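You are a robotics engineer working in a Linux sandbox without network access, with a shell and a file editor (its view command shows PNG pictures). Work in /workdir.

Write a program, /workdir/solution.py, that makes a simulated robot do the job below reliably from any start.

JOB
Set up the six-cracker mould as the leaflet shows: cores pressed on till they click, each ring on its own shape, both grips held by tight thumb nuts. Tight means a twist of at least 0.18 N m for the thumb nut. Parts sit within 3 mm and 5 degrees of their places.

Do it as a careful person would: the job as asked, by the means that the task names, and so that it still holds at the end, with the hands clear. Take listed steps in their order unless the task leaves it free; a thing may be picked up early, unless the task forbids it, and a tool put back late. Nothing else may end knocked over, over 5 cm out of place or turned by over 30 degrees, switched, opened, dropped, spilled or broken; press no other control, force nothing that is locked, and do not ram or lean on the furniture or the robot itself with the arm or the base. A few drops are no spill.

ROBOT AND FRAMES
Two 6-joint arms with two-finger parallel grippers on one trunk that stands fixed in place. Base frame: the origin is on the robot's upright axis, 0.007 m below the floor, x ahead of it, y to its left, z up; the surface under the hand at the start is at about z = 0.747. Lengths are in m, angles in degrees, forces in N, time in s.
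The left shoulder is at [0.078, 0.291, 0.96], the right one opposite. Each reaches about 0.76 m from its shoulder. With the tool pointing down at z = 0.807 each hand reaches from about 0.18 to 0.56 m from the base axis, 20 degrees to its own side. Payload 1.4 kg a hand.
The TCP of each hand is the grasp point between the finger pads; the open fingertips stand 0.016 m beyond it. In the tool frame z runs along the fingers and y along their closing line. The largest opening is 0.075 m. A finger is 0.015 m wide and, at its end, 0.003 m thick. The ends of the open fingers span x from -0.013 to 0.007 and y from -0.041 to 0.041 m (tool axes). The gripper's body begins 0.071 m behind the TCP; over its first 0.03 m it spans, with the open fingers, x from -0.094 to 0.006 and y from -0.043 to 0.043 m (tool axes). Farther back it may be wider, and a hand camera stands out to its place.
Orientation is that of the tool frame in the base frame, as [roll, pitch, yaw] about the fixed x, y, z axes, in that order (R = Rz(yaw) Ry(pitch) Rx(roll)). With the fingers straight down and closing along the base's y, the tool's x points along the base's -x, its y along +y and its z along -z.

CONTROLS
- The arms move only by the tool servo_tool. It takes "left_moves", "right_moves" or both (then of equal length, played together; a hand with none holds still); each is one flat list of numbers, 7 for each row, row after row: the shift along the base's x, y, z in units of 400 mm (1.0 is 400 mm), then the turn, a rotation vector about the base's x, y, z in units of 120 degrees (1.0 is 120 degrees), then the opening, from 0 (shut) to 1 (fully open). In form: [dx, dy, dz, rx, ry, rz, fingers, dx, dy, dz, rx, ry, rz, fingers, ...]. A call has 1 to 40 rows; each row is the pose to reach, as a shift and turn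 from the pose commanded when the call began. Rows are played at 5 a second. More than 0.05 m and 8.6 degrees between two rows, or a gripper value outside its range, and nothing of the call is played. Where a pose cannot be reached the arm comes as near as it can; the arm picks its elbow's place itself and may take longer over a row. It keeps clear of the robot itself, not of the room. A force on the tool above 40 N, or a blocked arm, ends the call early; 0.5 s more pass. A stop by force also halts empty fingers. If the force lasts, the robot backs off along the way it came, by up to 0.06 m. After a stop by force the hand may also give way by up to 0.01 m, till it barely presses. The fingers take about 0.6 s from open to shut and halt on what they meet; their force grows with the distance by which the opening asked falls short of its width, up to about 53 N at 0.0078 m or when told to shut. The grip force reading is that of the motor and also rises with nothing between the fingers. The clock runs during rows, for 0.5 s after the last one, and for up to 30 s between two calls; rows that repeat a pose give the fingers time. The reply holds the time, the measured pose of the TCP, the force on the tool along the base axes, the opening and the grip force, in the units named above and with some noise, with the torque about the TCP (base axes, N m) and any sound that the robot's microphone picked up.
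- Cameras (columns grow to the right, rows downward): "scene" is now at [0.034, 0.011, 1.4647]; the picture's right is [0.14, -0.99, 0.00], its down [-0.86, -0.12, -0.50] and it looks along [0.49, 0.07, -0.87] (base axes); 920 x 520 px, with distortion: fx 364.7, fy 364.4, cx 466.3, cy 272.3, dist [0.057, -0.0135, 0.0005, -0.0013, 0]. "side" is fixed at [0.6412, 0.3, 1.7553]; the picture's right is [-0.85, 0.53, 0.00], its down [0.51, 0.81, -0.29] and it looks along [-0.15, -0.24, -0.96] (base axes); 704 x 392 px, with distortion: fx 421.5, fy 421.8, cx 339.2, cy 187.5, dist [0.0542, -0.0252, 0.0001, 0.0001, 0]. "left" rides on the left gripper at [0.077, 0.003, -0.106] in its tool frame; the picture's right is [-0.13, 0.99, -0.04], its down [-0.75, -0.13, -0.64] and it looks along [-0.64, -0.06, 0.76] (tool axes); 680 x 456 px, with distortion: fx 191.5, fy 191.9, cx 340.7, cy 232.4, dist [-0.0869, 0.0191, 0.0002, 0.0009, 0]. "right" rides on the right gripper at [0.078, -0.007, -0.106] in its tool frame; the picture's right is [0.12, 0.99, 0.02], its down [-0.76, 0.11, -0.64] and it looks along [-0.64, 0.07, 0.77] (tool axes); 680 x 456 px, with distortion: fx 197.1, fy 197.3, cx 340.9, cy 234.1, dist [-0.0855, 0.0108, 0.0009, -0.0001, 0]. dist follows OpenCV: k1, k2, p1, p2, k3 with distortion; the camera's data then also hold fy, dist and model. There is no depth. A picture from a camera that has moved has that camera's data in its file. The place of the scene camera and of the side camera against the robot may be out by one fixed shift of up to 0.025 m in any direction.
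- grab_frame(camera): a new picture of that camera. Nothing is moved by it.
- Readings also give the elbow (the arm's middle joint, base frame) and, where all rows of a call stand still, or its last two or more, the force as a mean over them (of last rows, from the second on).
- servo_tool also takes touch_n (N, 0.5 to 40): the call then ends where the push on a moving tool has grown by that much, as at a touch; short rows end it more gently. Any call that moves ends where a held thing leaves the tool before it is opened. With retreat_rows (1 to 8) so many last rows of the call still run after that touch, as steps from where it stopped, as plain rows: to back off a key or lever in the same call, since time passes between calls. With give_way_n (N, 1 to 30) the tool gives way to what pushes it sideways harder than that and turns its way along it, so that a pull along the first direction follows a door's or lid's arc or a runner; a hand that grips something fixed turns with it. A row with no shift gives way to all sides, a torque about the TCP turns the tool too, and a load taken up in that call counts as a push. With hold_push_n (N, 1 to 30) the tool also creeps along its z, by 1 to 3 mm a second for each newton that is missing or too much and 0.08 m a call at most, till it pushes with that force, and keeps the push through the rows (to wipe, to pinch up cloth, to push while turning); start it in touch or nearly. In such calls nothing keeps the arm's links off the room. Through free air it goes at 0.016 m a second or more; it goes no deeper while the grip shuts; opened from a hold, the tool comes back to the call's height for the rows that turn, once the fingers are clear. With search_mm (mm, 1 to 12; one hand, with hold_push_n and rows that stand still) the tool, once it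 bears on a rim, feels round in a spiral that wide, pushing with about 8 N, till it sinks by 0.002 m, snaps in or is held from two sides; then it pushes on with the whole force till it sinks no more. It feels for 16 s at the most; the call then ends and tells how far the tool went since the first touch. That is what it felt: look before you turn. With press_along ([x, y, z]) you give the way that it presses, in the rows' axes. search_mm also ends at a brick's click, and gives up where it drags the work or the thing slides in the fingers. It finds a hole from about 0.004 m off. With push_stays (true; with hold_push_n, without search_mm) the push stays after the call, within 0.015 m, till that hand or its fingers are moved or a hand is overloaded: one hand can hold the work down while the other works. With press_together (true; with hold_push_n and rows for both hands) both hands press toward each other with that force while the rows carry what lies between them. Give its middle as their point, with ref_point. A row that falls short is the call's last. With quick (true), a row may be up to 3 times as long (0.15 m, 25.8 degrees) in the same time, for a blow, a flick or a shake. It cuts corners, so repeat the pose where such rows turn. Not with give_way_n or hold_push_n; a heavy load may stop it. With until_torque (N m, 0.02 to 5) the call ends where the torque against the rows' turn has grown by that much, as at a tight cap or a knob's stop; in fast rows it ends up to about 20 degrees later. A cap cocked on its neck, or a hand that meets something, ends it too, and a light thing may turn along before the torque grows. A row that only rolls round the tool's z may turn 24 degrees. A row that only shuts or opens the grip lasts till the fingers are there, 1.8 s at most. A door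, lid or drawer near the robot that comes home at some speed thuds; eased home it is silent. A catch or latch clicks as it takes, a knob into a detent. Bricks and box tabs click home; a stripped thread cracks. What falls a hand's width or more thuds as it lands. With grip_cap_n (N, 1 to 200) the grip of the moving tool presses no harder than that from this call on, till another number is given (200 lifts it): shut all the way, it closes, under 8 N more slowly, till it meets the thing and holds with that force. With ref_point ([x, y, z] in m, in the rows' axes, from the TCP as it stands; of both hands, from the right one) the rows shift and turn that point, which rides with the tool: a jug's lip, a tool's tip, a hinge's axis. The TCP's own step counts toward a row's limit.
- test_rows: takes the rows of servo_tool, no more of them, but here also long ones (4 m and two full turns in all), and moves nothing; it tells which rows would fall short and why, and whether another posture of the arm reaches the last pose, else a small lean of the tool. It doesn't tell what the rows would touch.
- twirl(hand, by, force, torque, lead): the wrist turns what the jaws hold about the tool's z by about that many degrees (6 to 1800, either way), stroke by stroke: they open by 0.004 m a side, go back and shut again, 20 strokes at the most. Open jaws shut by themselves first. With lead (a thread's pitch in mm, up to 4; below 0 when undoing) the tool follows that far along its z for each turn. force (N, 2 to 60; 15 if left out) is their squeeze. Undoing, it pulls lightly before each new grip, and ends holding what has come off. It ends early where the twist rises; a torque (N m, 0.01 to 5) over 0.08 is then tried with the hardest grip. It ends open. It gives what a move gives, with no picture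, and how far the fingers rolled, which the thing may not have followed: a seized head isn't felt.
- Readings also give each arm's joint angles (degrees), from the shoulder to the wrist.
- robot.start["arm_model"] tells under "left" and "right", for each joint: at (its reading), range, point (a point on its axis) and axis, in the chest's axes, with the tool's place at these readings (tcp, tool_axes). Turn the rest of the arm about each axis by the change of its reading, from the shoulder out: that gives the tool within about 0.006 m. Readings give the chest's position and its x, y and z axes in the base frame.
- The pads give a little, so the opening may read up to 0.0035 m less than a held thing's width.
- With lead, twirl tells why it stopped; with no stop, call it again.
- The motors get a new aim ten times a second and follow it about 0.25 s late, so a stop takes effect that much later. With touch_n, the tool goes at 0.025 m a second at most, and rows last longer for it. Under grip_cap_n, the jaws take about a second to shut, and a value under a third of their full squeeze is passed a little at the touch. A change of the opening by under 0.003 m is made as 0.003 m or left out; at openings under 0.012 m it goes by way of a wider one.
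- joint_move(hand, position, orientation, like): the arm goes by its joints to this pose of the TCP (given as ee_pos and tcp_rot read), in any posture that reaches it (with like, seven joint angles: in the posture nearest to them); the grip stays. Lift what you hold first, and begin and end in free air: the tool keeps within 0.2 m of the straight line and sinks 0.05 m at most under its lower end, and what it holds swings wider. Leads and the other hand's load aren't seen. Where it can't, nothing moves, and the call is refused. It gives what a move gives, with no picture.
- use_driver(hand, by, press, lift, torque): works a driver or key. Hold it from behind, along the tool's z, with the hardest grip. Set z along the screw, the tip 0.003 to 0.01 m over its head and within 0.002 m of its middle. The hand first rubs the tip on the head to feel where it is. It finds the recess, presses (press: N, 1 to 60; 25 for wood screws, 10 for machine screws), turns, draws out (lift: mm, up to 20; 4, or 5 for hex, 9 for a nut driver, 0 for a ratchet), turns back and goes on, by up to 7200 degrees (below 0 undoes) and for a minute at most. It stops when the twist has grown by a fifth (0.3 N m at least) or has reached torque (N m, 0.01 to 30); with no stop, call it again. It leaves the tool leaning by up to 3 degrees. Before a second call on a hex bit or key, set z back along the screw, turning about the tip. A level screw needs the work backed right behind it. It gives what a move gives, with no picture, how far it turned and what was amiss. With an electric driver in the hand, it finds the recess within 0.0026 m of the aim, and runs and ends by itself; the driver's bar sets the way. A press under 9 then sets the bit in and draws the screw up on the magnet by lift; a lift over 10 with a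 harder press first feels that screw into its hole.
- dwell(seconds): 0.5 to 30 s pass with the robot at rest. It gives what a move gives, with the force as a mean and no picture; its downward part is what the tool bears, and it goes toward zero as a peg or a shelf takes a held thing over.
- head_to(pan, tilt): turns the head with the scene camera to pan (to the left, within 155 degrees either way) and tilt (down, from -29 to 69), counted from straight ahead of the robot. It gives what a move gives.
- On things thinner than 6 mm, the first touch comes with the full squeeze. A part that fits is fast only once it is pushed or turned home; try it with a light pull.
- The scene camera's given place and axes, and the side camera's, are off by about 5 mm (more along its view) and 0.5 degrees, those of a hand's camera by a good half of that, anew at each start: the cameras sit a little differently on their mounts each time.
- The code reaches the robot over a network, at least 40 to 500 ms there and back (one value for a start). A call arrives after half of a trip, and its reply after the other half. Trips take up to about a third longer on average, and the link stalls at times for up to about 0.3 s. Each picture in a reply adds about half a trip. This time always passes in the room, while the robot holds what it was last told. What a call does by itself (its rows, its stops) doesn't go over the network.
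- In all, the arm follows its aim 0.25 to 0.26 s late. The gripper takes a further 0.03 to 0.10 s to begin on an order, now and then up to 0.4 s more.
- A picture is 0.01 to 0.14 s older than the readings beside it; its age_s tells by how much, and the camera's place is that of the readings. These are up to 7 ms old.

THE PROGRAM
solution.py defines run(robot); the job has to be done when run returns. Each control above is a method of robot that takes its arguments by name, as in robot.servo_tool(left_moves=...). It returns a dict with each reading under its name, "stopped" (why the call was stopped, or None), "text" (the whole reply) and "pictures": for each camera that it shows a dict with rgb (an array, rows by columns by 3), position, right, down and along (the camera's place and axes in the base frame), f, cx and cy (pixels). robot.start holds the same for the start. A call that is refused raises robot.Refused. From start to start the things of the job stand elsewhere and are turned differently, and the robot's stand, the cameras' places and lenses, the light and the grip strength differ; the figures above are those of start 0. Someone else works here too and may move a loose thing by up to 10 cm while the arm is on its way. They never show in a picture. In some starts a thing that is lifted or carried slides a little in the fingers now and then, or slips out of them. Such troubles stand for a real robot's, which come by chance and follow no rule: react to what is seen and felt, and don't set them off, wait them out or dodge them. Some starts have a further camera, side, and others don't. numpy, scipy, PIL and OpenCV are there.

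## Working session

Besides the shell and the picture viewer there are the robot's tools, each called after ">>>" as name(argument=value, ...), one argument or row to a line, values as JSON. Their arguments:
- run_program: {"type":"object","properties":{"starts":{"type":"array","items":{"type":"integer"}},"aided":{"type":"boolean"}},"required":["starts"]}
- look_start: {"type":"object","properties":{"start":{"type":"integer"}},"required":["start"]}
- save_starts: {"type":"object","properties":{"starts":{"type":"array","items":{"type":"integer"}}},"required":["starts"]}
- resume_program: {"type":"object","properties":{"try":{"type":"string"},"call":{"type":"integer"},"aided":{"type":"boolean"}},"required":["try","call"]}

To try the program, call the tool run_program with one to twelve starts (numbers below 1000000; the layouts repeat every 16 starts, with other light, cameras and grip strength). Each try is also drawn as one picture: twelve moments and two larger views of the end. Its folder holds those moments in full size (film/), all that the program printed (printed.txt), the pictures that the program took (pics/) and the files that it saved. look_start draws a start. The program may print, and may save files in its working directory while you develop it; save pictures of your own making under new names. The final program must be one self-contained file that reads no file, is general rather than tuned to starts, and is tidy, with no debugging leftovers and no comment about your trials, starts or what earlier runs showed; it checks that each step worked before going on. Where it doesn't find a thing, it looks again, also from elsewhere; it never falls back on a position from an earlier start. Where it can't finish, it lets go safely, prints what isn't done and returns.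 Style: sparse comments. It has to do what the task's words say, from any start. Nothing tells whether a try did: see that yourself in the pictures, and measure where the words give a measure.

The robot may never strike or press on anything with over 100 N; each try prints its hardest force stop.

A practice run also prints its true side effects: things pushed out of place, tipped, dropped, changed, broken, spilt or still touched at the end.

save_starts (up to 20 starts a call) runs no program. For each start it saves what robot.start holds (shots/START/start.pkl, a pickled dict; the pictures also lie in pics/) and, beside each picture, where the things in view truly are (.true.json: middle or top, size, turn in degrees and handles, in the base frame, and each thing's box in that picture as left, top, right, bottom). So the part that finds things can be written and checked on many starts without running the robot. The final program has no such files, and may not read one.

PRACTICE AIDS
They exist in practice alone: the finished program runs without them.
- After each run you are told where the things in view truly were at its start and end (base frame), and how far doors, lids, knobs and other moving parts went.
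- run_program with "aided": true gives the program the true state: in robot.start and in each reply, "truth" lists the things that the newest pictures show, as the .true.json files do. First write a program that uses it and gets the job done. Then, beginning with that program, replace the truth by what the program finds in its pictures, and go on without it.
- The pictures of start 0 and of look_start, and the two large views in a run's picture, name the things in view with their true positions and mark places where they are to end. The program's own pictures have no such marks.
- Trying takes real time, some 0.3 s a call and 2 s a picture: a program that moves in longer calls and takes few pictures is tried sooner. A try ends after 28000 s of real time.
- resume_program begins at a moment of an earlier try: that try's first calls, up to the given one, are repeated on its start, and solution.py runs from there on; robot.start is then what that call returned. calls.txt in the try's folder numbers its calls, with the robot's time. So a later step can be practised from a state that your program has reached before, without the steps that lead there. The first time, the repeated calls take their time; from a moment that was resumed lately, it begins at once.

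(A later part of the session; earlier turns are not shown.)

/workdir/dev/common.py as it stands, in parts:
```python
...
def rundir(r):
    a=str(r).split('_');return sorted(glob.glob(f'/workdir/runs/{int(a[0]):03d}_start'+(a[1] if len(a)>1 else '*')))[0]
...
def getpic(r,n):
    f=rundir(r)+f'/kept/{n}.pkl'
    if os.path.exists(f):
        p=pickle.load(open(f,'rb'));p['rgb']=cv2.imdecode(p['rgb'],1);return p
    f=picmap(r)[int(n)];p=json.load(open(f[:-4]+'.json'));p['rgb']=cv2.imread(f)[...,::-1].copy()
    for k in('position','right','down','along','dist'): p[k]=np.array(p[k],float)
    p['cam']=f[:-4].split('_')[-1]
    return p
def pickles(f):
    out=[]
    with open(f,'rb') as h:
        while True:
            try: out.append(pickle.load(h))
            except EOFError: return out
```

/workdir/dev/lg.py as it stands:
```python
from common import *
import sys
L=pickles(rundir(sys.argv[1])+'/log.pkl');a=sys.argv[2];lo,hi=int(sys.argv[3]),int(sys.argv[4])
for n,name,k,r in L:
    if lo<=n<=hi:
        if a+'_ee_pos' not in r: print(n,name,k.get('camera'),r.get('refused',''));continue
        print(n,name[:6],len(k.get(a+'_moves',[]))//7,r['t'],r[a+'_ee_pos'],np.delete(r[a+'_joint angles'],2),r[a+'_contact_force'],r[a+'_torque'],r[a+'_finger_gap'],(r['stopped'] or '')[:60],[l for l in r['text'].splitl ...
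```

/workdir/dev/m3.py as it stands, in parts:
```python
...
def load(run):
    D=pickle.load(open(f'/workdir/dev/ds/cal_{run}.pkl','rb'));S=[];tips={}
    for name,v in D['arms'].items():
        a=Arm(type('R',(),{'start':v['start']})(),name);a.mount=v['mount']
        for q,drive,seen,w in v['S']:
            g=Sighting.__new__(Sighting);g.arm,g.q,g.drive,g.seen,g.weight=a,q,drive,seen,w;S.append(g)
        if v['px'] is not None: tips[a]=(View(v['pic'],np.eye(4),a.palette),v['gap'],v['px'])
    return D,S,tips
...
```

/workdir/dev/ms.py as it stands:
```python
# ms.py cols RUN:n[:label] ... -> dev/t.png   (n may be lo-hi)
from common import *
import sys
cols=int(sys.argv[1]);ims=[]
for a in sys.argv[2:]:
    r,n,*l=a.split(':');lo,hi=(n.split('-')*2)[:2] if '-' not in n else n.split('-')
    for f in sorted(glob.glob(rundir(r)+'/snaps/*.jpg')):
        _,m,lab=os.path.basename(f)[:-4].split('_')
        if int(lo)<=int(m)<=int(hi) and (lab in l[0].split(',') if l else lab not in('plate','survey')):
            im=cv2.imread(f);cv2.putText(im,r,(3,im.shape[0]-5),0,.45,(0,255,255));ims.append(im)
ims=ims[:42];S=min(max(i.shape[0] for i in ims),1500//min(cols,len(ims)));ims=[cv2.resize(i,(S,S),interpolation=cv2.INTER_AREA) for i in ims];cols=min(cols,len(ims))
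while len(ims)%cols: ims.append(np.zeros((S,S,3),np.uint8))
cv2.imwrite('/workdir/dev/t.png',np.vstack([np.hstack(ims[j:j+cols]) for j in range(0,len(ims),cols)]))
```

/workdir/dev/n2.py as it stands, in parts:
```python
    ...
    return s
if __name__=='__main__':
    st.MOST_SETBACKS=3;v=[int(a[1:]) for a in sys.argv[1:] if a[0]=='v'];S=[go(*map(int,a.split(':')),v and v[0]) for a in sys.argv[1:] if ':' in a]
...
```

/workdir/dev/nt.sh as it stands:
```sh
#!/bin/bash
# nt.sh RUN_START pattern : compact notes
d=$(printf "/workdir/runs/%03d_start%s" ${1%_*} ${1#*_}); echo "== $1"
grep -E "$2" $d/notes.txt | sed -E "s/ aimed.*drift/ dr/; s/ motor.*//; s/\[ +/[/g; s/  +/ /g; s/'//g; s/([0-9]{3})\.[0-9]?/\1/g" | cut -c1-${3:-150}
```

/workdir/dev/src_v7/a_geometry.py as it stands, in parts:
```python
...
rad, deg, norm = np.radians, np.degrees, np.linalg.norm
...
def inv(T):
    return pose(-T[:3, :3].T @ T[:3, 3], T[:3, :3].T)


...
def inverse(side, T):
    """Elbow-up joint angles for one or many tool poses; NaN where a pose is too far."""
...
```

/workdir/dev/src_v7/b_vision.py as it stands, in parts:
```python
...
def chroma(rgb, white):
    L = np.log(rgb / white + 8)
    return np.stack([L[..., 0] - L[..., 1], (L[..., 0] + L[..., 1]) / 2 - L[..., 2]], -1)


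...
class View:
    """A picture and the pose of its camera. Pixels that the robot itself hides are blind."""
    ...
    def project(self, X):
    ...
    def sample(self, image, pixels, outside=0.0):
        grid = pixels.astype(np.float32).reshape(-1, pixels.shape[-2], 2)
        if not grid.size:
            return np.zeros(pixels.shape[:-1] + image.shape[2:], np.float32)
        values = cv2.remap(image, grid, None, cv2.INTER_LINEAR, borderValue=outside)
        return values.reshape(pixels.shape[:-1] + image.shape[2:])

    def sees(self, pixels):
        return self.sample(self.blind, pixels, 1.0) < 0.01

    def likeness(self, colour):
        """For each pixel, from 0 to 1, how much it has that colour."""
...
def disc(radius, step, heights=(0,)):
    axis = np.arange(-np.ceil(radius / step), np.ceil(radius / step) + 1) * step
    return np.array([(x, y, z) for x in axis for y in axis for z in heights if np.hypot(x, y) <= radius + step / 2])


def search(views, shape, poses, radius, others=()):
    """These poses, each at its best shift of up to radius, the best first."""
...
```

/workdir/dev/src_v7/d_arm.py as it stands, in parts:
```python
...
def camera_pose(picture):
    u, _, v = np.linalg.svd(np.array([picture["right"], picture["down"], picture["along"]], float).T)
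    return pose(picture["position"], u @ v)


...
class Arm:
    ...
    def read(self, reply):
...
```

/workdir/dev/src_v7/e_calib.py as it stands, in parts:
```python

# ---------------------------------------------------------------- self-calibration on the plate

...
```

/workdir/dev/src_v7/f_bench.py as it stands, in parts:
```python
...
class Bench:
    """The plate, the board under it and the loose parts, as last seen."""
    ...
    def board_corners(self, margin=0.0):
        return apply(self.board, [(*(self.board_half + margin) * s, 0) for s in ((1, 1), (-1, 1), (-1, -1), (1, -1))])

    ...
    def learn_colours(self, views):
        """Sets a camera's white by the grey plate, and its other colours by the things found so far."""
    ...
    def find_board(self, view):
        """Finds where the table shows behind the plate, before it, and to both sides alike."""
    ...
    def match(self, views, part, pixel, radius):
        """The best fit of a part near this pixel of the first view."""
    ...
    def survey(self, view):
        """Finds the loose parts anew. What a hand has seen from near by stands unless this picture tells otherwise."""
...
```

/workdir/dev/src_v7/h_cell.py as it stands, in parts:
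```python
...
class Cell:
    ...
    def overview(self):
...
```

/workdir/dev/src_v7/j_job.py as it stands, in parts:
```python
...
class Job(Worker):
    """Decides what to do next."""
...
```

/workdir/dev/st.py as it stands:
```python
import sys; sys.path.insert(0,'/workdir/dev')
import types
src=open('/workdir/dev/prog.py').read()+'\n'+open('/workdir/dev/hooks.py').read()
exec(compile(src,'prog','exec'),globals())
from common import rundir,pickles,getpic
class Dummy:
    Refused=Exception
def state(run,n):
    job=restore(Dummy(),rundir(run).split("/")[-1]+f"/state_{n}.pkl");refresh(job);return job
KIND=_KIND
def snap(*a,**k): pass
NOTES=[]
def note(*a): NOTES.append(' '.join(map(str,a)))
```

```bash
cd /workdir && grep -n "confirm.*merit 0\.[012]" runs/037_start*/notes.txt | cut -c10-130; python3 dev/ms.py 4 37_85:614-614:seated 37_87:667-667:seated 37_89:760-760:seated 37_87:535-535:seated 37_93:500-623:seated
```

```text
start85/notes.txt:347:  confirm 614 left nut [-0.2 -0.2 -1.6] tilt 0.3 merit 0.10
start86/notes.txt:333:  confirm 646 left nut [-0.2 -0.1 -2. ] tilt 0.1 merit 0.13
start86/notes.txt:351:  confirm 677 left nut [-0.1 -0.1  0.4] tilt 0.3 merit 0.08
start86/notes.txt:374:  confirm 715 left nut [-0.1  0.  -1.4] tilt 0.2 merit 0.03
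start87/notes.txt:224:  confirm 425 far right yellow ring [ 0.2 -0.2 -0.3] tilt 0.8 merit 0.27
start87/notes.txt:347:  confirm 667 right nut [ 0.1 -0.2  0.5] tilt 0.1 merit 0.05
start87/notes.txt:400:  confirm 766 right nut [ 0.1 -0.2  0.7] tilt 0.1 merit 0.10
start88/notes.txt:113:  confirm 246 near left core [ 0.  -0.   0.6] tilt 0.1 merit 0.28
start89/notes.txt:397:  confirm 760 right nut [-0.  0. -0.] tilt 0.1 merit 0.08
start89/notes.txt:415:  confirm 791 right nut [-0.2  0.2  0.8] tilt 0.1 merit 0.00
start93/notes.txt:248:  confirm 464 near left yellow ring [ 0.4 -0.1 -0.5] tilt 0.6 merit 0.26
start93/notes.txt:297:  confirm 545 far right yellow ring [0.5 0.2 0.4] tilt 0.1 merit 0.17
```

View /workdir/dev/t.png

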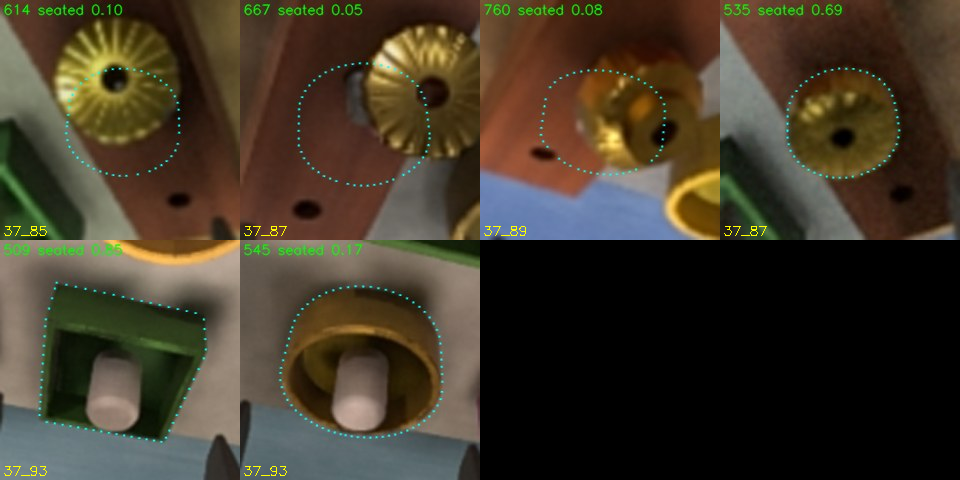

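```bash
cd /workdir && cat dev/tr.py; python3 dev/tr.py 37_85 nut 604 615; python3 dev/tr.py 37_87 nut 655 668; python3 dev/tr.py 37_87 nut 523 536; python3 dev/tr.py 37_86 nut 636 647;  python3 dev/lg.py 37_85 left 607 614; python3 dev/ms.py 4 37_85:606-610:held 37_87:659-663:held 37_86:638-646:held,seated 37_87:531-531:held
```

```text
# tr.py RUN names lo hi : true poses that changed between pictures
from common import *
import sys
L=pickles(rundir(sys.argv[1])+'/log.pkl'); names=sys.argv[2].split(','); lo,hi=(int(sys.argv[3]),int(sys.argv[4])) if len(sys.argv)>3 else (0,1e9);seen=[]
for n,name,k,r in L:
    if n<=hi and r.get('truth') and name in('grab_frame','start'):
        new=[t for t in r['truth'] if any(x in t['name'] for x in names) and not any(np.abs(np.array(t['centre'])-s['centre']).max()<.0015 and abs(t['tilt']-s['tilt'])<3 for s in seen)];seen+=new
        if n>=lo and new: print(n,*[f"{t['name'][:3]} {(np.array(t['centre'])*1e3).round().astype(int)} y{t['yaw']:.0f} t{t['tilt']}" for t in new])
604 thu [ 371 -109  792] y-37 t4
607 thu [558 201 818] y0 t1
610 thu [557 203 806] y0 t1
614 thu [552 204 799] y8 t50
656 thu [ 364 -202  794] y115 t3
660 thu [ 564 -117  806] y121 t1
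663 thu [ 568 -115  800] y121 t1
667 thu [ 560 -105  792] y166 t42
524 thu [541 182 809] y66 t0
527 thu [540 180 800] y65 t0
531 thu [541 180 795] y65 t0
636 thu [ 350 -212  793] y160 t3
639 thu [518 181 814] y-144 t1
642 thu [518 182 803] y-144 t1
646 thu [514 183 796] y-133 t49
607 grab_frame left 
608 servo_ 5 947.5 [0.564, 0.1993, 0.8176] [11.3 51.6 67.4 40.5 88.4 -5.7] [-0.7, 0.0, 0.7] [0.0, 0.04, -0.05] 0.0248  []
609 servo_ 3 948.7 [0.5627, 0.2, 0.8156] [11.2 51.6 67.8 40.2 88.3 -5.8] [1.0, -0.3, 3.7] [0.0, 0.05, -0.01] 0.0248  []
610 grab_frame left 
611 servo_ 2 949.9 [0.5619, 0.1999, 0.816] [11.3 51.5 67.8 40.4 88.4 -5.8] [-4.1, 0.9, 0.7] [-0.01, -0.02, 0.05] 0.0248  []
612 servo_ 3 951.3 [0.562, 0.1999, 0.8162] [11.2 51.5 67.8 40.4 88.3 -5.8] [0.3, 0.3, -0.5] [-0.01, 0.01, 0.01] 0.0457  []
613 servo_ 4 952.7 [0.5603, 0.1998, 0.8491] [10.1 48.7 65.3 45.4 84.1 -8. ] [-3.6, 0.6, -1.6] [0.01, -0.04, 0.01] 0.0457  []
614 grab_frame left 
```

View /workdir/dev/t.png

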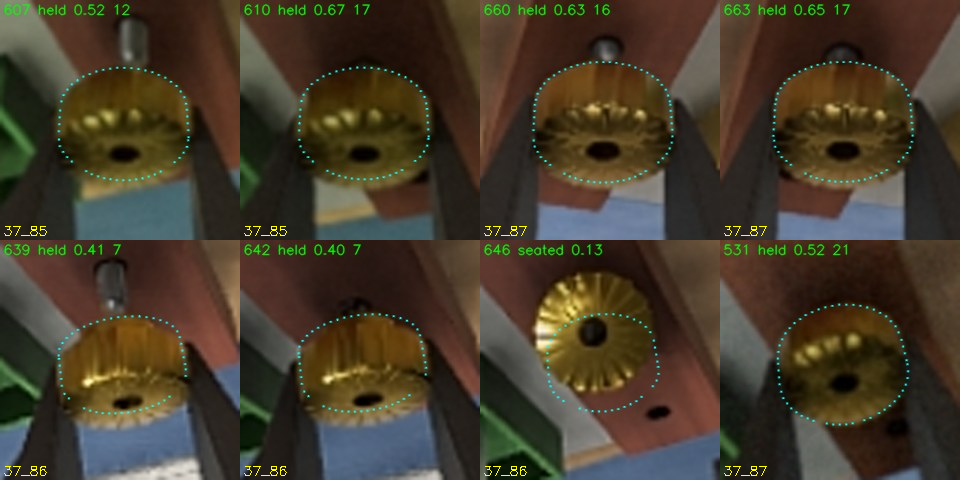

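```bash
cd /workdir && cat > dev/k5.py <<'EOF'
import re,glob,sys
kind=sys.argv[2]
for f in sorted(glob.glob(f'/workdir/runs/{int(sys.argv[1]):03d}_*/notes.txt')):
    for blk in open(f).read().split('MOVE ')[1:]:
        h=blk.split('\n')[0]
        if h.split()[1]!=kind or 'peck' not in blk: continue
        v=lambda key:[[float(x) for x in m.split()] for m in re.findall(key+r'[^\[\n]*\[([^\]]*)\]',blk)]
        L=v('locate');P=v('peck');m=re.findall(r'locate.*tilt (\d+) merit ([\d.]+)',blk);a=re.search(r"\('(\w+)', (\d+)",h)
        print(f[-12:-10],h.split()[0],a[1][0],a[2],'loc',L[0][2],L[1] if len(L)>1 else '',[x[1] for x in m[:2]],'land',v('landed')[-1][2],'held',v('held')[0][2],'pecks',[p[2] for p in P[:5]],len(P))
EOF
python3 dev/k5.py 37 nut | sed "s/'//g; s/,//g"; echo; python3 dev/k5.py 34 nut | sed "s/'//g; s/,//g" | cut -c1-100 | head -14;  python3 dev/k5.py 37 core | sed -E "s/.*pecks \[([-0-9.]+).* ([0-9]+)$/\1(\2)/" | tr '\n' ' '
```

```text
81 560 l 10 loc -0.0 [0.1 0.4 -0.5] [0.87 0.44] land 0.9 held 1.4 pecks [6.4 6.3 0.5] 3
81 676 r 20 loc 0.0 [0.6 0.4 -1.0] [0.96 0.85] land 1.6 held 1.1 pecks [-0.3] 1
82 571 l 5 loc -0.0 [0.0 0.3 -0.4] [0.91 0.86] land 0.2 held 1.2 pecks [6.0 1.2] 2
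82 683 l 20 loc 0.0 [-0.2 -0.4 -0.1] [0.94 0.78] land 1.6 held 0.6 pecks [5.6 6.4 1.1] 3
85 593 l 20 loc 0.0 [1.7 -1.6 -2.4] [0.84 0.56] land 2.4 held 1.4 pecks [2.0] 1
85 619 l 20 loc -0.0 [0.5 0.1 -0.7] [0.86 0.65] land 0.6 held 0.5 pecks [9.5 6.1 6.2 6.3 6.2] 20
85 727 l 15 loc -0.0 [0.4 0.1 -0.8] [0.66 0.46] land 1.6 held 0.5 pecks [8.3 6.7 6.7 6.7 6.6] 20
85 842 l 25 loc 0.0 [0.8 -0.7 -1.4] [0.79 0.66] land 1.3 held 0.2 pecks [8.4 6.9 7.0 6.9 6.8] 20
85 953 l 30 loc 0.0 [-0.0 0.3 -0.2] [0.90 0.54] land 2.6 held -0.9 pecks [8.6 7.7 7.4 7.2 7.4] 20
86 481 r 35 loc 0.0 [-0.5 -1.4 1.4] [0.92 0.59] land -2.2 held -1.4 pecks [3.8 5.0 5.2 1.6] 4
86 628 l 30 loc 0.0 [-0.6 0.2 0.6] [0.98 0.54] land -0.2 held -1.2 pecks [2.9] 1
86 651 l 15 loc -0.0 [1.6 -0.7 -2.8] [0.66 0.48] land 3.0 held 0.8 pecks [6.1 1.6 2.9] 3
86 682 l 15 loc -0.0 [2.4 0.2 -3.9] [0.77 0.59] land 0.3 held 1.1 pecks [7.4 6.3 5.9 2.4] 4
86 720 l 15 loc -0.0 [0.4 0.3 -0.6] [0.73 0.63] land 1.0 held 0.6 pecks [7.3 5.2 5.6 6.1 5.7] 6
87 513 l 10 loc 0.0 [0.3 -0.2 -0.6] [0.82 0.70] land -1.0 held 0.3 pecks [5.8 2.3] 2
87 642 r 20 loc -0.0 [1.7 0.5 -2.6] [0.98 0.83] land 0.3 held 0.7 pecks [3.2] 1
87 672 r 30 loc -0.0 [-0.4 0.4 0.8] [0.58 0.43] land -2.3 held 1.5 pecks [10.7 5.6 8.8 5.2 3.0] 20
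88 631 r 15 loc 0.0 [0.4 -0.0 -0.7] [0.92 0.77] land -0.1 held 1.5 pecks [4.3 1.7] 2
88 752 l 25 loc 0.0 [0.2 -0.2 -0.3] [0.95 0.69] land -1.4 held 0.5 pecks [5.3 1.8] 2
89 580 l 20 loc -0.0 [-0.1 -0.3 -0.3] [0.88 0.54] land 1.5 held 1.3 pecks [4.5 6.2 1.8] 3
89 739 r 35 loc -0.0 [1.2 2.9 -3.0] [0.85 0.84] land 2.5 held -0.2 pecks [1.6] 1
89 765 r 20 loc -0.0 [0.0 -0.2 -0.2] [0.55 0.45] land -2.8 held 0.2 pecks [0.6 4.6 3.1] 3
91 529 l 0 loc -0.0 [-0.1 0.6 1.1] [0.68 0.36] land -2.3 held 0.7 pecks [6.3 6.0 5.9 5.8 0.3] 5
91 639 r 25 loc 0.0 [3.0 1.7 -3.9] [0.92 0.64] land -1.8 held -0.9 pecks [3.6 5.3 5.6 -0.2] 4
92 586 r 5 loc -0.0 [-1.1 -0.2 1.7] [0.83 0.80] land -2.0 held 0.3 pecks [2.5] 1
92 703 l 25 loc 0.0 [0.5 -0.3 -0.7] [0.99 0.90] land 0.9 held -0.3 pecks [0.9] 1
95 646 r 15 loc 0.0 [1.0 0.6 -1.8] [0.97 0.84] land 1.5 held 1.0 pecks [4.4 5.9 6.2 0.1] 4
95 758 l 20 loc -0.0 [1.3 0.2 -1.9] [0.98 0.87] land 0.9 held 1.1 pecks [5.4 0.1] 2

67 655 l 20 loc 0.0 [2.0 -0.6 -2.6] [0.95 0.69] land 0.9 held 1.3 pecks [2.9 5.2 5.4 5.4 0.5] 5
67 782 r 25 loc 0.0 [1.0 0.9 -1.6] [0.97 0.71] land 1.9 held -0.6 pecks [4.1 5.4 5.4 0.5] 4
68 600 l 20 loc -0.0 [1.1 -0.4 -1.4] [0.93 0.49] land 0.7 held 1.3 pecks [7.5 0.6] 2
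68 699 r 15 loc -0.0 [0.0 1.0 -1.3] [0.82 0.79] land 1.2 held 0.2 pecks [5.0 6.4 6.3 6.4 0.3] 5
71 707 l 20 loc -0.0 [0.6 0.1 -0.7] [0.83 0.66] land -0.3 held 1.1 pecks [1.9] 1
71 850 r 25 loc -0.0 [6.0 2.0 -7.8] [0.79 0.79] land 2.9 held -0.7 pecks [3.5] 1
74 712 r 20 loc 0.0 [0.8 0.1 -1.3] [0.96 0.84] land 0.3 held 0.3 pecks [-0.8] 1
74 913 l 30 loc -0.1 [2.3 -0.6 -2.4] [0.92 0.75] land -1.0 held -0.5 pecks [4.7 -0.5] 2
77 561 r 20 loc -0.0 [1.3 -0.1 -1.8] [0.99 0.74] land 2.2 held 0.4 pecks [6.3 1.1] 2
77 704 r 20 loc 0.0 [-0.2 -0.6 0.5] [0.91 0.69] land 0.9 held 1.1 pecks [5.1 1.0] 2
8.1(2) 8.0(2) 1.9(1) 0.8(1) 12.2(3) 0.5(1) 1.2(1) 1.4(1) 11.1(2) 1.1(1) 1.0(1) 2.9(1) 0.5(1) 2.3(1) 11.4(2) 10.9(2) 10.3(2) 0.6(1) 1.8(1) 8.4(2) 0.9(1) 3.4(1) 1.5(1) 0.1(1) 1.5(1) 7.6(2) 1.0(1) -0.6(3) 0.0(1) 0.6(1) 10.4(2) 9.1(2) 0.4(1) 0.8(1) 0.9(1) 9.9(2) 1.0(1) 0.4(1) 0.5(1) 8.7(2) 1.2(1) 9.7(2) 1.9(1) 0.6(1) 2.0(1) 1.1(1) 1.2(1) 0.9(1) 2.1(1) 0.7(1) 2.3(1) 9.8(2) 7.4(3) -0.1(1) 0.1(1) 0.2(1) 0.6(1) 0.1(1) 1.0(1) 10.5(2) 1.0(1) 0.7(1) 1.5(1) 11.6(2) 0.7(1) 7.9(2) 10.4(2) 8.4(3) 10.1(3) 1.0(1) Traceback (most recent call last):
  File "/workdir/dev/k5.py", line 9, in <module>
    print(f[-12:-10],h.split()[0],a[1][0],a[2],'loc',L[0][2],L[1] if len(L)>1 else '',[x[1] for x in m[:2]],'land',v('landed')[-1][2],'held',v('held')[0][2],'pecks',[p[2] for p in P[:5]],len(P))
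                                                                                                                                             ~^^^^^^^^
  File "/workdir/dev/k5.py", line 7, in <lambda>
    v=lambda key:[[float(x) for x in m.split()] for m in re.findall(key+r'[^\[\n]*\[([^\]]*)\]',blk)]
                   ~~~~~^^^
ValueError: could not convert string to float: "'advance',"
```

```bash
cd /workdir && grep -c "left the tool\|slipped" runs/03[1347]_*/notes.txt | grep -v ":0"; python3 dev/lg.py 37_89 right 727 734 | cut -c1-150; python3 dev/tr.py 37_89 nut 720 760; sed -n '/MOVE 720/,/TROUBLE 733/p' runs/037_start89/notes.txt | cut -c1-140
```

```text
runs/031_start12/notes.txt:1
runs/033_start47/notes.txt:1
runs/034_start71/notes.txt:1
runs/034_start79/notes.txt:1
runs/037_start87/notes.txt:1
runs/037_start89/notes.txt:1
727 servo_ 4 1537.8 [0.3513, 0.2568, 0.7937] [61.4 75.9 29.7 39.7 86.2 -0.7] [0.4, 2.3, -0.4] [0.02, -0.02, -0.01] 0.0476  []
728 servo_ 7 1540.2 [0.3492, 0.2518, 0.762] [62.4 76.9 34.4 35.2 90.4  1.2] [-0.1, -0.6, 2.3] [-0.08, 0.01, 0.05] 0.0476  []
729 grab_frame right 
730 servo_ 3 1543.4 [0.3487, 0.2528, 0.7594] [62.5 77.  34.8 34.5 90.5  1.4] [2.5, 4.1, 2.4] [-0.11, 0.07, 0.01] 0.0261  []
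731 servo_ 5 1545.3 [0.348, 0.2508, 0.7964] [61.2 73.8 33.  39.6 85.1 -1.2] [5.6, 11.1, -3.1] [0.03, 0.03, -0.09] 0.0261  []
732 grab_frame right 
733 servo_ 19 1549.0 [0.4319, 0.1811, 0.8221] [51.2 63.9 47.2 34.2 85.6 -0.9] [0.0, 1.1, -0.3] [-0.02, 0.0, 0.02] 0.0 stopped in row 6 (right hand): t
734 dwell 0 1550.5 [0.4319, 0.1811, 0.8222] [51.2 63.9 47.2 34.2 85.6 -0.9] [-0.8, -1.3, -0.2] [0.04, 0.0, -0.03] 0.0  []
732 thu [346 260 785] y-10 t3
738 thu [420 190 749] y92 t180
750 thu [414 189 784] y96 t177
753 thu [ 530 -170  806] y38 t179
756 thu [ 527 -166  799] y38 t179
760 thu [ 524 -163  794] y42 t140
MOVE 720 nut [353.  256.5 751.4] tilt 0 cost 1.1 ('right', 35, 66, 'right nut', [529.3, -173.1, 803.8], 12, 35)
  DESYNC 721 [ 0.  -0.8  2.5 -1.4 -0.2 -0.4]
  align 1 [-1.5  4.5  0. ]
  locate nut [-0.  0.  0.] tilt 0 merit 0.90
  locate nut [-1.  -3.9  3.7] tilt 0 merit 0.70
  landed [ 4.1  0.7 -2.6] opening 47.6
  locate nut [ 0.2  0.9 -0.8] tilt 0 merit 0.70
  landed [-2.9 -0.3 -0.1] opening 47.6
  held [-0.4  0.  -0.3] [ 0.  -0.7 -0. ] merit 0.30 gap -1.5
TROUBLE 733 stopped in row 6 (right hand): the held thing left the tool; the commanded pose is now the measured one ['advance', '<genexpr>',
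```

```bash
cd /workdir && bash dev/nt.sh 37_80 'MOVE|TROUBLE|^k' 125 | grep -v "cost inf" | sed -n '1,40p' | cut -c1-110 | sed -E 's/\[(advance|draw_b).*//' | head -32; sed -n '/MOVE 4[0-9][0-9]/,$p' runs/037_start80/notes.txt | grep -E "MOVE|locate|landed" | head -12 | cut -c1-100
```

```text
== 37_80
k 0.964 draw 0.010 board [165 287] strip 39.0
MOVE 79 core [313 -8.1 768] tilt 90 cost 2.6 (right, -35, -209, None, [345, -24.6, 779], -240, 50)
TROUBLE 99 a core is not where it was seen 
MOVE 108 core [306 -50.5 768] tilt 90 cost 2.1 (right, 40, -250, None, [338, -16.9, 779], -210, 39)
MOVE 134 core [353 -21.1 769] tilt 0 cost 0.0 (left, 20, -49, near right core, [479, -36.4, 803], -42, 20)
TROUBLE 147 the hand does not get to a core 
MOVE 159 core [319 65.6 766] tilt 90 cost 1.8 (right, -35, -219, None, [353, 38.8, 779], 45, 50)
MOVE 179 core [357 43.8 771] tilt 0 cost 0.0 (right, 20, 46, near right core, [479, -38.7, 803], 32, 20)
MOVE 217 core [293 139 761] tilt 90 cost 2.4 (left, -35, -130, None, [388, 130, 779], 30, 50)
TROUBLE 237 a core is not where it was seen 
MOVE 246 core [330 108 770] tilt 0 cost 0.0 (left, 20, -32, near left core, [511, 110, 803], -27, 20)
MOVE 280 core [391 214 766] tilt 90 cost 2.7 (left, -25, -39, None, [391, 210, 779], 45, 50)
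TROUBLE 292 the hand does not get to a core 
MOVE 304 core [390 126 766] tilt 90 cost 1.6 (right, 50, -24, None, [387, 134, 779], -195, 39)
MOVE 325 core [393 132 770] tilt 0 cost 0.0 (left, 20, -32, near middle core, [495, 36.6, 803], -27, 20)
TROUBLE 337 the hand does not get to a core 
MOVE 351 core [317 -83.7 769] tilt 90 cost 3.3 (left, -30, -172, None, [332, -77.6, 779], -120, 50)
MOVE 371 core [329 -78.4 771] tilt 0 cost 0.0 (left, 20, -60, near middle core, [495, 36.6, 803], -27, 20)
MOVE 399 core [391 135 775] tilt 0 cost 0.1 (left, 25, -26, far left core, [586, 93.7, 802], -27, 25)
MOVE 426 core [353 -23.4 768] tilt 0 cost 0.2 (right, 20, 39, far right core, [554, -54.8, 803], 17, 20)
TROUBLE 438 the hand does not get to a core 
MOVE 450 core [392 213 767] tilt 90 cost 3.3 (left, -25, -39, None, [386, 188, 779], -75, 50)
TROUBLE 462 the hand does not get to a core 
MOVE 470 core [354 -18.5 766] tilt 0 cost 0.3 (right, 25, 16, far right core, [554, -55.0, 802], 17, 25)
TROUBLE 482 the hand does not get to a core 
MOVE 494 core [391 214 767 ] tilt 90 cost 3.4 (left, -25, -37, None, [401, 111, 779], 30, 50)
TROUBLE 506 the hand does not get to a core 
MOVE 514 core [355 -19.7 766] tilt 0 cost 0.2 (left, 30, -34, far middle core, [570, 21.4, 802], -42, 30)
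TROUBLE 526 the hand does not get to a core 
MOVE 540 core [392 213 766] tilt 90 cost 3.3 (left, -25, -38, None, [423, 202, 779], 59, 50)
TROUBLE 552 the hand does not get to a core 
MOVE 426 core [353.  -23.4 768.3] tilt 0 cost 0.2 ('right', 20, 39, 'far right core', [554.7, -54.8,
  locate core [-0.  0. -0.] tilt 0 merit 0.69
  locate core [ 0.3  0.  -0.6] tilt 0 merit 0.71
  landed [-0.2 -0.3 11.9] opening 37.4
  locate core [ 0.6  1.2 -1.1] tilt 0 merit 0.63
  landed [-1.5 -1.3 12.8] opening 37.4
  locate core [ 0.1 -0.2 -0.2] tilt 0 merit 0.65
  landed [-0.9  0.5 12.6] opening 37.4
  locate core [-2.1 -1.1  0.1] tilt 90 merit 0.51
MOVE 450 core [392.5 213.8 767.1] tilt 90 cost 3.3 ('left', -25, -39, 'None', [386.7, 188.6, 779.8],
  locate core [ 0.1 -0.  -0. ] tilt 90 merit 0.90
  locate core [ 0.1 -0.3 -0.9] tilt 90 merit 0.87
```

```bash
cd /workdir && python3 dev/lg.py 37_80 right 428 433 | cut -c1-130; sed -n '/MOVE 79/,/TROUBLE 147/p' runs/037_start80/notes.txt | grep -v "align\|STATE\|^plate" | sed -E "s/\[ +/[/g; s/  +/ /g" | cut -c1-120; python3 dev/tr.py 37_80 core,grip 79 147; python3 dev/ms.py 4 37_80:422-431:core
```

```text
428 grab_frame right 
429 servo_ 3 812.7 [0.3568, -0.0166, 0.8544] [ 41.1  22.4 108.5  23.2  83.9   0.6] [0.3, -0.2, 1.5] [-0.06, 0.01, -0.03] 0.0378  [
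430 servo_ 7 814.9 [0.35, -0.0145, 0.7944] [ 43.4  31.1 109.9  16.9  88.8   6.3] [-2.3, -2.3, 8.3] [-0.22, 0.04, -0.05] 0.0378  []
431 grab_frame right 
432 servo_ 5 817.3 [0.3492, -0.0163, 0.8243] [ 42.4  27.3 107.8  23.1  86.1   4.3] [1.2, 1.5, -3.5] [0.01, -0.05, -0.08] 0.0378  [
433 servo_ 7 819.5 [0.3503, -0.015, 0.794] [ 43.6  31.2 109.9  17.   89.5   6.3] [-1.6, -1.7, 10.8] [-0.3, -0.04, -0.06] 0.0378  [
MOVE 79 core [313.3 -8.1 768.9] tilt 90 cost 2.6 ('right', -35, -209, 'None', [345.9, -24.6, 779.8], -240, 50)
 locate core [-0. -0. -0.] tilt 90 merit 0.80
 locate core [-0.8 0.6 -0.1] tilt 90 merit 0.71
 landed [-1.2 0.8 -2.5] opening 37.4
 held [0.1 0. -0.8] [0. 0.2 -0. ] merit 0.68 gap -1.2
 held [0. -0. 0.5] [0. 0.3 -0. ] merit 0.33 gap -1.2
 set down [0.5 2.6 14.3] tilt 4
TROUBLE 99 a core is not where it was seen ['advance', '<genexpr>', 'deliver', 'inspect', 'locate']
audit 103 MISSED grip [0.429, 0.158, 0.765] t0; MISSED grip [0.372, -0.024, 0.765] t0; MISSED nut [0.322, 0.266, 0.754] 
 locate core [-2.7 0.3 1.3] tilt 90 merit 0.71
 hole left lying cos 0.67 dark 0.59
MOVE 108 core [306.9 -50.5 768.3] tilt 90 cost 2.1 ('right', 40, -250, 'None', [338.1, -16.9, 779.4], -210, 39)
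 locate core [3. -4.4 -0. ] tilt 90 merit 0.68
 locate core [-1.4 2.8 -1.8] tilt 90 merit 0.29
 landed [-5. 1. 0.1] opening 37.4
 locate core [2.1 -4.5 2.9] tilt 90 merit 0.32
 landed [5. 1.2 -4.1] opening 37.4
 locate core [-0.2 0.3 -0.2] tilt 90 merit 0.30
 landed [-0.4 0.2 0.1] opening 37.4
 held [0. -0. -0.8] [-0. 0.7 0. ] merit 0.36 gap -1.8
 held [0.2 -0. -0.7] [-0. 1.3 0. ] merit 0.67 gap -1.8
 set down [4.5 1.7 12.9] tilt 5
 locate core [1.6 -2. -1.3] tilt 0 merit 0.57
 hole right standing cos 0.61 dark -0.05
MOVE 134 core [353.1 -21.1 769.6] tilt 0 cost 0.0 ('left', 20, -49, 'near right core', [479.6, -36.4, 803.0], -42, 20)
 locate core [0.1 -0.1 -0. ] tilt 0 merit 0.81
 locate core [0.5 -0.1 -0.2] tilt 0 merit 0.69
 landed [0.2 -0.9 12.3] opening 37.4
 locate core [-0.1 0. 0. ] tilt 0 merit 0.68
 landed [-0.5 -0. 11.8] opening 37.4
 locate core [0.5 -1. -1.1] tilt 0 merit 0.66
 landed [-2.8 -0.2 13.1] opening 37.4
TROUBLE 147 the hand does not get to a core ['advance', '<genexpr>', 'deliver', 'take']
88 mou [312 -11 803] y24 t87 mou [319 -85 764] y-82 t90
90 mou [342 -18 814] y-59 t2
97 woo [372 -24 765] y85 t0 mou [310 -53 764] y-159 t90
123 mou [307 -54 803] y-157 t92
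125 mou [347 -26 807] y-124 t16
132 woo [381 -24 765] y83 t0 mou [354 -22 768] y-115 t0
```

View /workdir/dev/t.png

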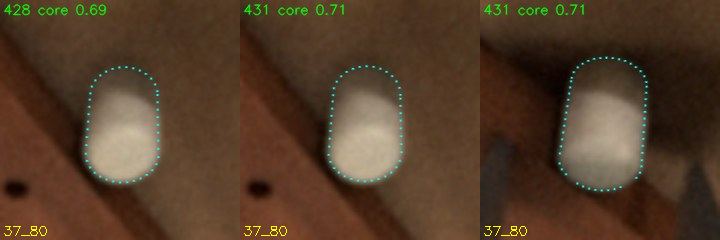

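```bash
cd /workdir && grep -h "^audit" runs/037_start*/notes.txt | grep -c . ; for s in 80 81 82 85 86 87 88 89 91 92 93 95; do echo $s $(grep -h "^audit" runs/037_start$s/notes.txt | grep -oE "(MISSED|PHANTOM|FALSE|EXTRA) [a-z]+" | sort | uniq -c | tr -s ' \n' ' '); done; ls runs/037_start80/*.pkl | head -30 | xargs -n1 basename | tr '\n' ' '; cat > dev/p6.py <<'EOF'
from st import *
run=sys.argv[1];import glob
n=min(int(f.split('_')[-1][:-4]) for f in glob.glob(rundir(run)+'/state_*.pkl'))
job=state(run,n);B=job.bench;p=getpic(run,n);v=View(p,job.head_error@camera_pose(p),job.palette)
for pal in (job.palette,job.arms[0].palette,job.arms[1].palette): print(pal.white.round(2),{k:np.round(np.array(c,float),2).tolist() for k,c in pal.colours.items() if k in('board','brown','yellow')})
at=v.project(B.board_corners(.03)).astype(int);x0,y0=np.maximum(at.min(0),0);x1,y1=at.max(0)
L=(v.likeness('brown')*255).astype(np.uint8);ch=chroma(v.rgb,v.palette.white)
ims=[v.rgb[...,::-1].astype(np.uint8),np.dstack([L]*3),np.dstack([np.clip(ch[...,0]*300,0,255).astype(np.uint8)]*3)]
cv2.imwrite('/workdir/dev/t.png',np.hstack([i[y0:y1,x0:x1] for i in ims]))
EOF
python3 dev/p6.py 37_80
```

```text
46
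80 30 MISSED grip 15 MISSED nut
81
82
85 14 EXTRA nut 16 MISSED nut
86 1 EXTRA nut 1 MISSED nut
87 5 EXTRA nut 5 MISSED nut
88 1 EXTRA core 1 MISSED core
89 2 EXTRA nut 4 MISSED nut
91
92
93 4 MISSED yellow
95
log.pkl state_104.pkl state_155.pkl state_211.pkl state_242.pkl state_276.pkl state_300.pkl state_345.pkl state_399.pkl state_426.pkl state_446.pkl state_470.pkl state_490.pkl state_514.pkl state_534.pkl state_73.pkl Traceback (most recent call last):
  File "/workdir/dev/p6.py", line 4, in <module>
    job=state(run,n);B=job.bench;p=getpic(run,n);v=View(p,job.head_error@camera_pose(p),job.palette)
                                   ~~~~~~^^^^^^^
  File "/workdir/dev/common.py", line 29, in getpic
    f=picmap(r)[int(n)];p=json.load(open(f[:-4]+'.json'));p['rgb']=cv2.imread(f)[...,::-1].copy()
      ~~~~~~~~~^^^^^^^^
KeyError: 73
```

View /workdir/dev/t.png

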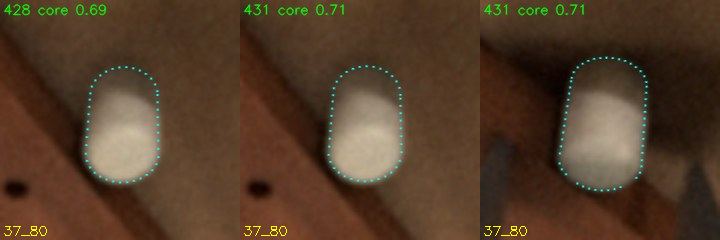

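```bash
cd /workdir && sed -i 's/p=getpic(run,n)/p=getpic(run,n-1)/' dev/p6.py && python3 dev/p6.py 37_80
```

```text
[1.06 0.99 0.95] {'board': [[0.15, 0.28], [0.21, 0.37]], 'yellow': [[0.27, 1.24], [0.21, 1.15], [0.14, 0.9], [0.08, 0.91]], 'brown': [[0.46, 0.27], [0.78, 0.42]]}
[1.04 1.04 0.92] {'board': [[0.19, 0.33], [0.25, 0.44]], 'yellow': [[0.29, 1.86], [0.26, 1.73], [0.2, 1.53], [0.13, 1.45]], 'brown': [[0.5, 0.34], [0.82, 0.49]]}
[1.11 1.02 0.86] {'board': [[0.2, 0.31], [0.28, 0.42]], 'yellow': [[0.34, 1.51], [0.3, 1.44], [0.22, 1.15], [0.07, 1.26]], 'brown': [[0.52, 0.31], [0.84, 0.46]]}
```

View /workdir/dev/t.png

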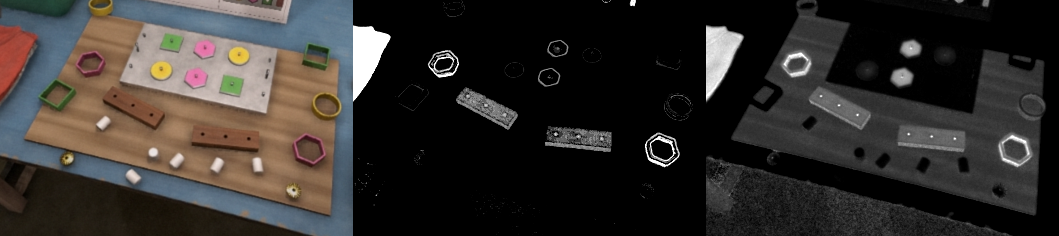

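```bash
cd /workdir && cat dev/st.py | cut -c1-200; ls runs/034_start64/pics | wc -l; ls runs/033_start33/pics | wc -l; ls runs/031_start1/pics | wc -l; sed -n '/def audit/,/^def /p' dev/hooks.py | cut -c1-200 | head -20
```

```text
import sys; sys.path.insert(0,'/workdir/dev')
import types
src=open('/workdir/dev/prog.py').read()+'\n'+open('/workdir/dev/hooks.py').read()
exec(compile(src,'prog','exec'),globals())
from common import rundir,pickles,getpic
class Dummy:
    Refused=Exception
def state(run,n):
    job=restore(Dummy(),rundir(run).split("/")[-1]+f"/state_{n}.pkl");refresh(job);return job
KIND=_KIND
def snap(*a,**k): pass
NOTES=[]
def note(*a): NOTES.append(' '.join(map(str,a)))
242
280
282
def audit(cell):
    T = [t for t in cell.robot.truth or [] if t['name'] in _KIND]; B = cell.bench; pairs = []
    for t in T:
        c = [p for p in B.parts if p.kind == _KIND[t['name']]]
        if c: pairs.append((t, min(c, key=lambda p: norm(p.middle - t['centre']))))
    if not pairs: return
    d = np.median([p.middle - t['centre'] for t, p in pairs], 0); out = []; used = []
    for t in T:
        c = [p for p in B.parts if p.kind == _KIND[t['name']] and p not in used and norm(p.middle - d - t['centre']) < 0.014]
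        if c: used.append(min(c, key=lambda p: norm(p.middle - d - t['centre'])))
        else: out.append(f"MISSED {_KIND[t['name']]} {t['centre']} t{t['tilt']}")
    out += [f'EXTRA {p.kind} {p.middle.round(3)}' for p in B.loose if p not in used]
    if out: note('audit', cell.robot.n, '; '.join(out))
def refresh(job):
```

```bash
cd /workdir && cat > dev/c1.py <<'EOF'
# colour benchmark: replays the perception of get_bearings; c1.py stats|bench
from st import *
import glob,os,pickle
def data(d):
    f='/workdir/dev/ds/col_'+os.path.basename(d)+'.pkl'
    if os.path.exists(f): return pickle.load(open(f,'rb'))
    run=f"{int(d.split('/')[-1][:3])}_{d.split('start')[-1]}";n=min(int(f.split('_')[-1][:-4]) for f in glob.glob(d+'/state_*.pkl'));job=state(run,n)
    L=pickles(d+'/log.pkl');G=[(m,k['camera'],r) for m,name,k,r in L if name=='grab_frame' and m<n]
    last=max(m for m,c,r in G if c!='scene' and m<[m for m,c,r in G if c=='scene' and m>15][0]);sc=[(m,r) for m,c,r in G if c=='scene' and m>last][0]
    D=dict(run=run,plate=job.bench.plate,k=job.bench.k,head=job.head_error,scene=getpic(run,sc[0]),truth=sc[1]['truth'],start=dict(L[0][3]),arms=[(a.errors,a.mount,a.q) for a in job.arms],
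           tour=[(c,getpic(run,m)) for m,c,r in G if c!='scene' and m<=last])
    pickle.dump(D,open(f,'wb'));return D
def replay(D):
    R=type('R',(),dict(start=D['start'],grab_frame=lambda s,camera:{'pictures':{'scene':D['scene']}}))();job=Job(R);job.park=lambda a:None
    for a,(e,m,q) in zip(job.arms,D['arms']): a.errors,a.mount,a.q=e,m,q
    view=job.overview();view.T=D['head']@view.T;B=Bench(D['plate'],D['k'])
    for _ in range(2): B.learn_colours([view]);B.find_board(view);B.parts=[];B.survey(view)
    V={}
    for a in job.arms:
        vs=[a.view(p,inverse(a.side,camera_pose(p)@inv(a.mount)),0,.075) for c,p in D['tour'] if c==a.name]
        if vs: B.learn_colours(vs);V[a]=vs
    return job,B,view,V
def true_parts(D,B):
    T=[t for t in D['truth'] if t['name'] in KIND];d=np.median([min((p.middle-t['centre'] for p in B.parts if p.kind==KIND[t['name']]),key=norm) for t in T if KIND[t['name']] in('core','pink')],0)
    return [(KIND[t['name']],t['centre']+d) for t in T]
DIRS=sorted(glob.glob('/workdir/runs/03[4789]_*')+glob.glob('/workdir/runs/04*'));DIRS=[d for d in DIRS if os.path.exists('/workdir/dev/ds/col_'+os.path.basename(d)+'.pkl') or 'calibration' in open(d+'/notes.txt').read(3000)]
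if __name__=='__main__':
  for d in DIRS[int(sys.argv[2])::2]:
    D=data(d);job,B,view,V=replay(D);TP=true_parts(D,B);o=D['run'];f=lambda x:'%.2f,%.2f'%tuple(x)
    if sys.argv[1]=='stats':
        for vs in ([view],list(V.values())[0]):
            pal=vs[0].palette;o+=' | B'+f(pal.colours['board'].mean(0))+' Y'+f(pal.colours['yellow'][2])
            for kind,r in(('grip',.012),('nut',.009)):
                X=np.vstack([c+disc(r,.002,[.004]) for k,c in TP if k==kind]);px=np.vstack([v.sample(v.rgb,v.project(X))[v.sees(v.project(X))] for v in vs])
                if len(px): ch=chroma(px,pal.white);o+=' '+kind[0]+f(np.median(ch,0))+('/%.2f'%np.percentile(ch[:,1],20))*(kind=='nut')
    else:
        o+=' missed '+','.join(k for k,c in TP if not any(p.kind==k and norm(p.middle-c)<.014 for p in B.parts))+' extra '+','.join(p.kind for p in B.parts if not any(p.kind==k and norm(p.middle-c)<.014 for k,c in TP))
        for kind in('grip','nut','yellow'):
            o+=' | '+kind[0]+' %.2f'%min([p.merit for p in B.parts if p.kind==kind] or [0])
            m=[getattr(B.match([v],p,v.project(p.middle),.012),'merit',0) for vs in V.values() for v in vs[::2] for p in B.parts if p.kind==kind and norm(p.middle-v.eye)<.36 and v.sees(v.project(p.points)).all()]
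            o+=' %.2f %.2f'%(np.min(m),np.median(m)) if m else ' nan nan'
    print(o,flush=True)
EOF
(python3 dev/c1.py stats 0 > /tmp/a0 2>&1 & python3 dev/c1.py stats 1 > /tmp/a1 2>&1; wait); cat /tmp/a0 /tmp/a1 | sed 's/0\././g' | sort
```

```text
34_64 | B.27,.43 Y.18,.92 g.46,.47 n.09,.67/.30 | B.25,.44 Y.17,1.39 g.42,.52 n.16,.96/.82
34_65 | B.19,.49 Y.26,1.04 g.54,.37 n.20,.80/.39 | B.19,.47 Y.25,.93 g.56,.38 n.26,.81/.51
34_66 | B.11,.29 Y.16,1.07 g.36,.23 n.06,.60/.25 | B.16,.36 Y.26,2.06 g.45,.25 n.21,1.35/1.11
34_67 | B.18,.38 Y.21,1.08 g.47,.34 n.19,1.05/.56 | B.15,.35 Y.19,1.17 g.42,.37 n.19,1.07/.86
34_68 | B.16,.46 Y.19,1.00 g.39,.34 n.13,.63/.34 | B.18,.50 Y.21,1.16 g.42,.39 n.20,1.10/.89
34_71 | B.19,.40 Y.15,.86 g.39,.54 n.09,.55/.23 | B.21,.52 Y.15,1.31 g.45,.73 n.17,.91/.62
34_72 | B.19,.28 Y.16,.83 g.42,.27 n.18,.69/.48 | B.18,.34 Y.15,.88 g.45,.37 n.19,.78/.57
34_73 | B.16,.43 Y.18,1.01 g.37,.42 n.07,.85/.31 | B.14,.46 Y.19,1.14 g.35,.51 n.12,1.26/.76
34_74 | B.18,.30 Y.11,.83 g.42,.35 n.07,.72/.27 | B.20,.33 Y.11,1.06 g.47,.40 n.12,1.03/.66
34_77 | B.23,.43 Y.12,1.08 g.43,.43 n.08,.87/.39 | B.23,.47 Y.14,1.49 g.48,.53 n.14,1.24/.90
34_78 | B.19,.47 Y.19,1.09 g.53,.54 n.15,.96/.50 | B.20,.42 Y.20,1.07 g.53,.47 n.18,1.00/.76
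34_79 | B.19,.46 Y.21,.97 g.51,.50 n.13,.75/.39 | B.18,.42 Y.21,.87 g.51,.47 n.17,.75/.55
37_80 | B.18,.32 Y.14,.90 g.34,.43 n.06,.45/.18 | B.22,.39 Y.20,1.53 g.40,.53 n.18,.90/.74
37_81 | B.18,.53 Y.22,1.43 g.55,.51 n.13,1.22/.52 | B.15,.44 Y.27,1.17 g.49,.46 n.14,1.17/.72
37_82 | B.22,.33 Y.24,.92 g.49,.37 n.15,.72/.31 | B.25,.39 Y.32,1.39 g.52,.44 n.20,.94/.81
37_85 | B.18,.42 Y.14,.95 g.44,.31 n.12,.66/.33 | B.19,.49 Y.12,1.04 g.47,.40 n.14,.86/.64
37_86 | B.21,.40 Y.20,1.02 g.45,.36 n.13,.78/.39 | B.21,.38 Y.22,1.31 g.45,.35 n.21,.96/.80
37_87 | B.24,.42 Y.24,.93 g.46,.47 n.15,.72/.35 | B.26,.42 Y.25,.98 g.48,.49 n.21,.91/.68
37_88 | B.14,.37 Y.18,1.28 g.49,.35 n.15,1.11/.66 | B.14,.37 Y.17,1.40 g.51,.32 n.16,1.19/.78
37_89 | B.20,.47 Y.22,1.18 g.44,.61 n.15,.75/.34 | B.25,.45 Y.32,1.31 g.51,.56 n.25,.90/.57
37_91 | B.13,.46 Y.13,.91 g.42,.54 n.18,.83/.44 | B.17,.45 Y.19,1.22 g.47,.47 n.26,.91/.64
37_92 | B.20,.25 Y.16,.72 g.37,.36 n.11,.58/.21 | B.20,.28 Y.20,1.10 g.39,.43 n.23,1.03/.56
37_93 | B.15,.38 Y.16,.78 g.45,.48 n.12,.66/.23 | B.17,.42 Y.21,1.00 g.52,.60 n.17,.91/.50
37_95 | B.20,.34 Y.23,.98 g.52,.66 n.11,.79/.42 | B.20,.36 Y.22,1.16 g.52,.76 n.12,.95/.62
```

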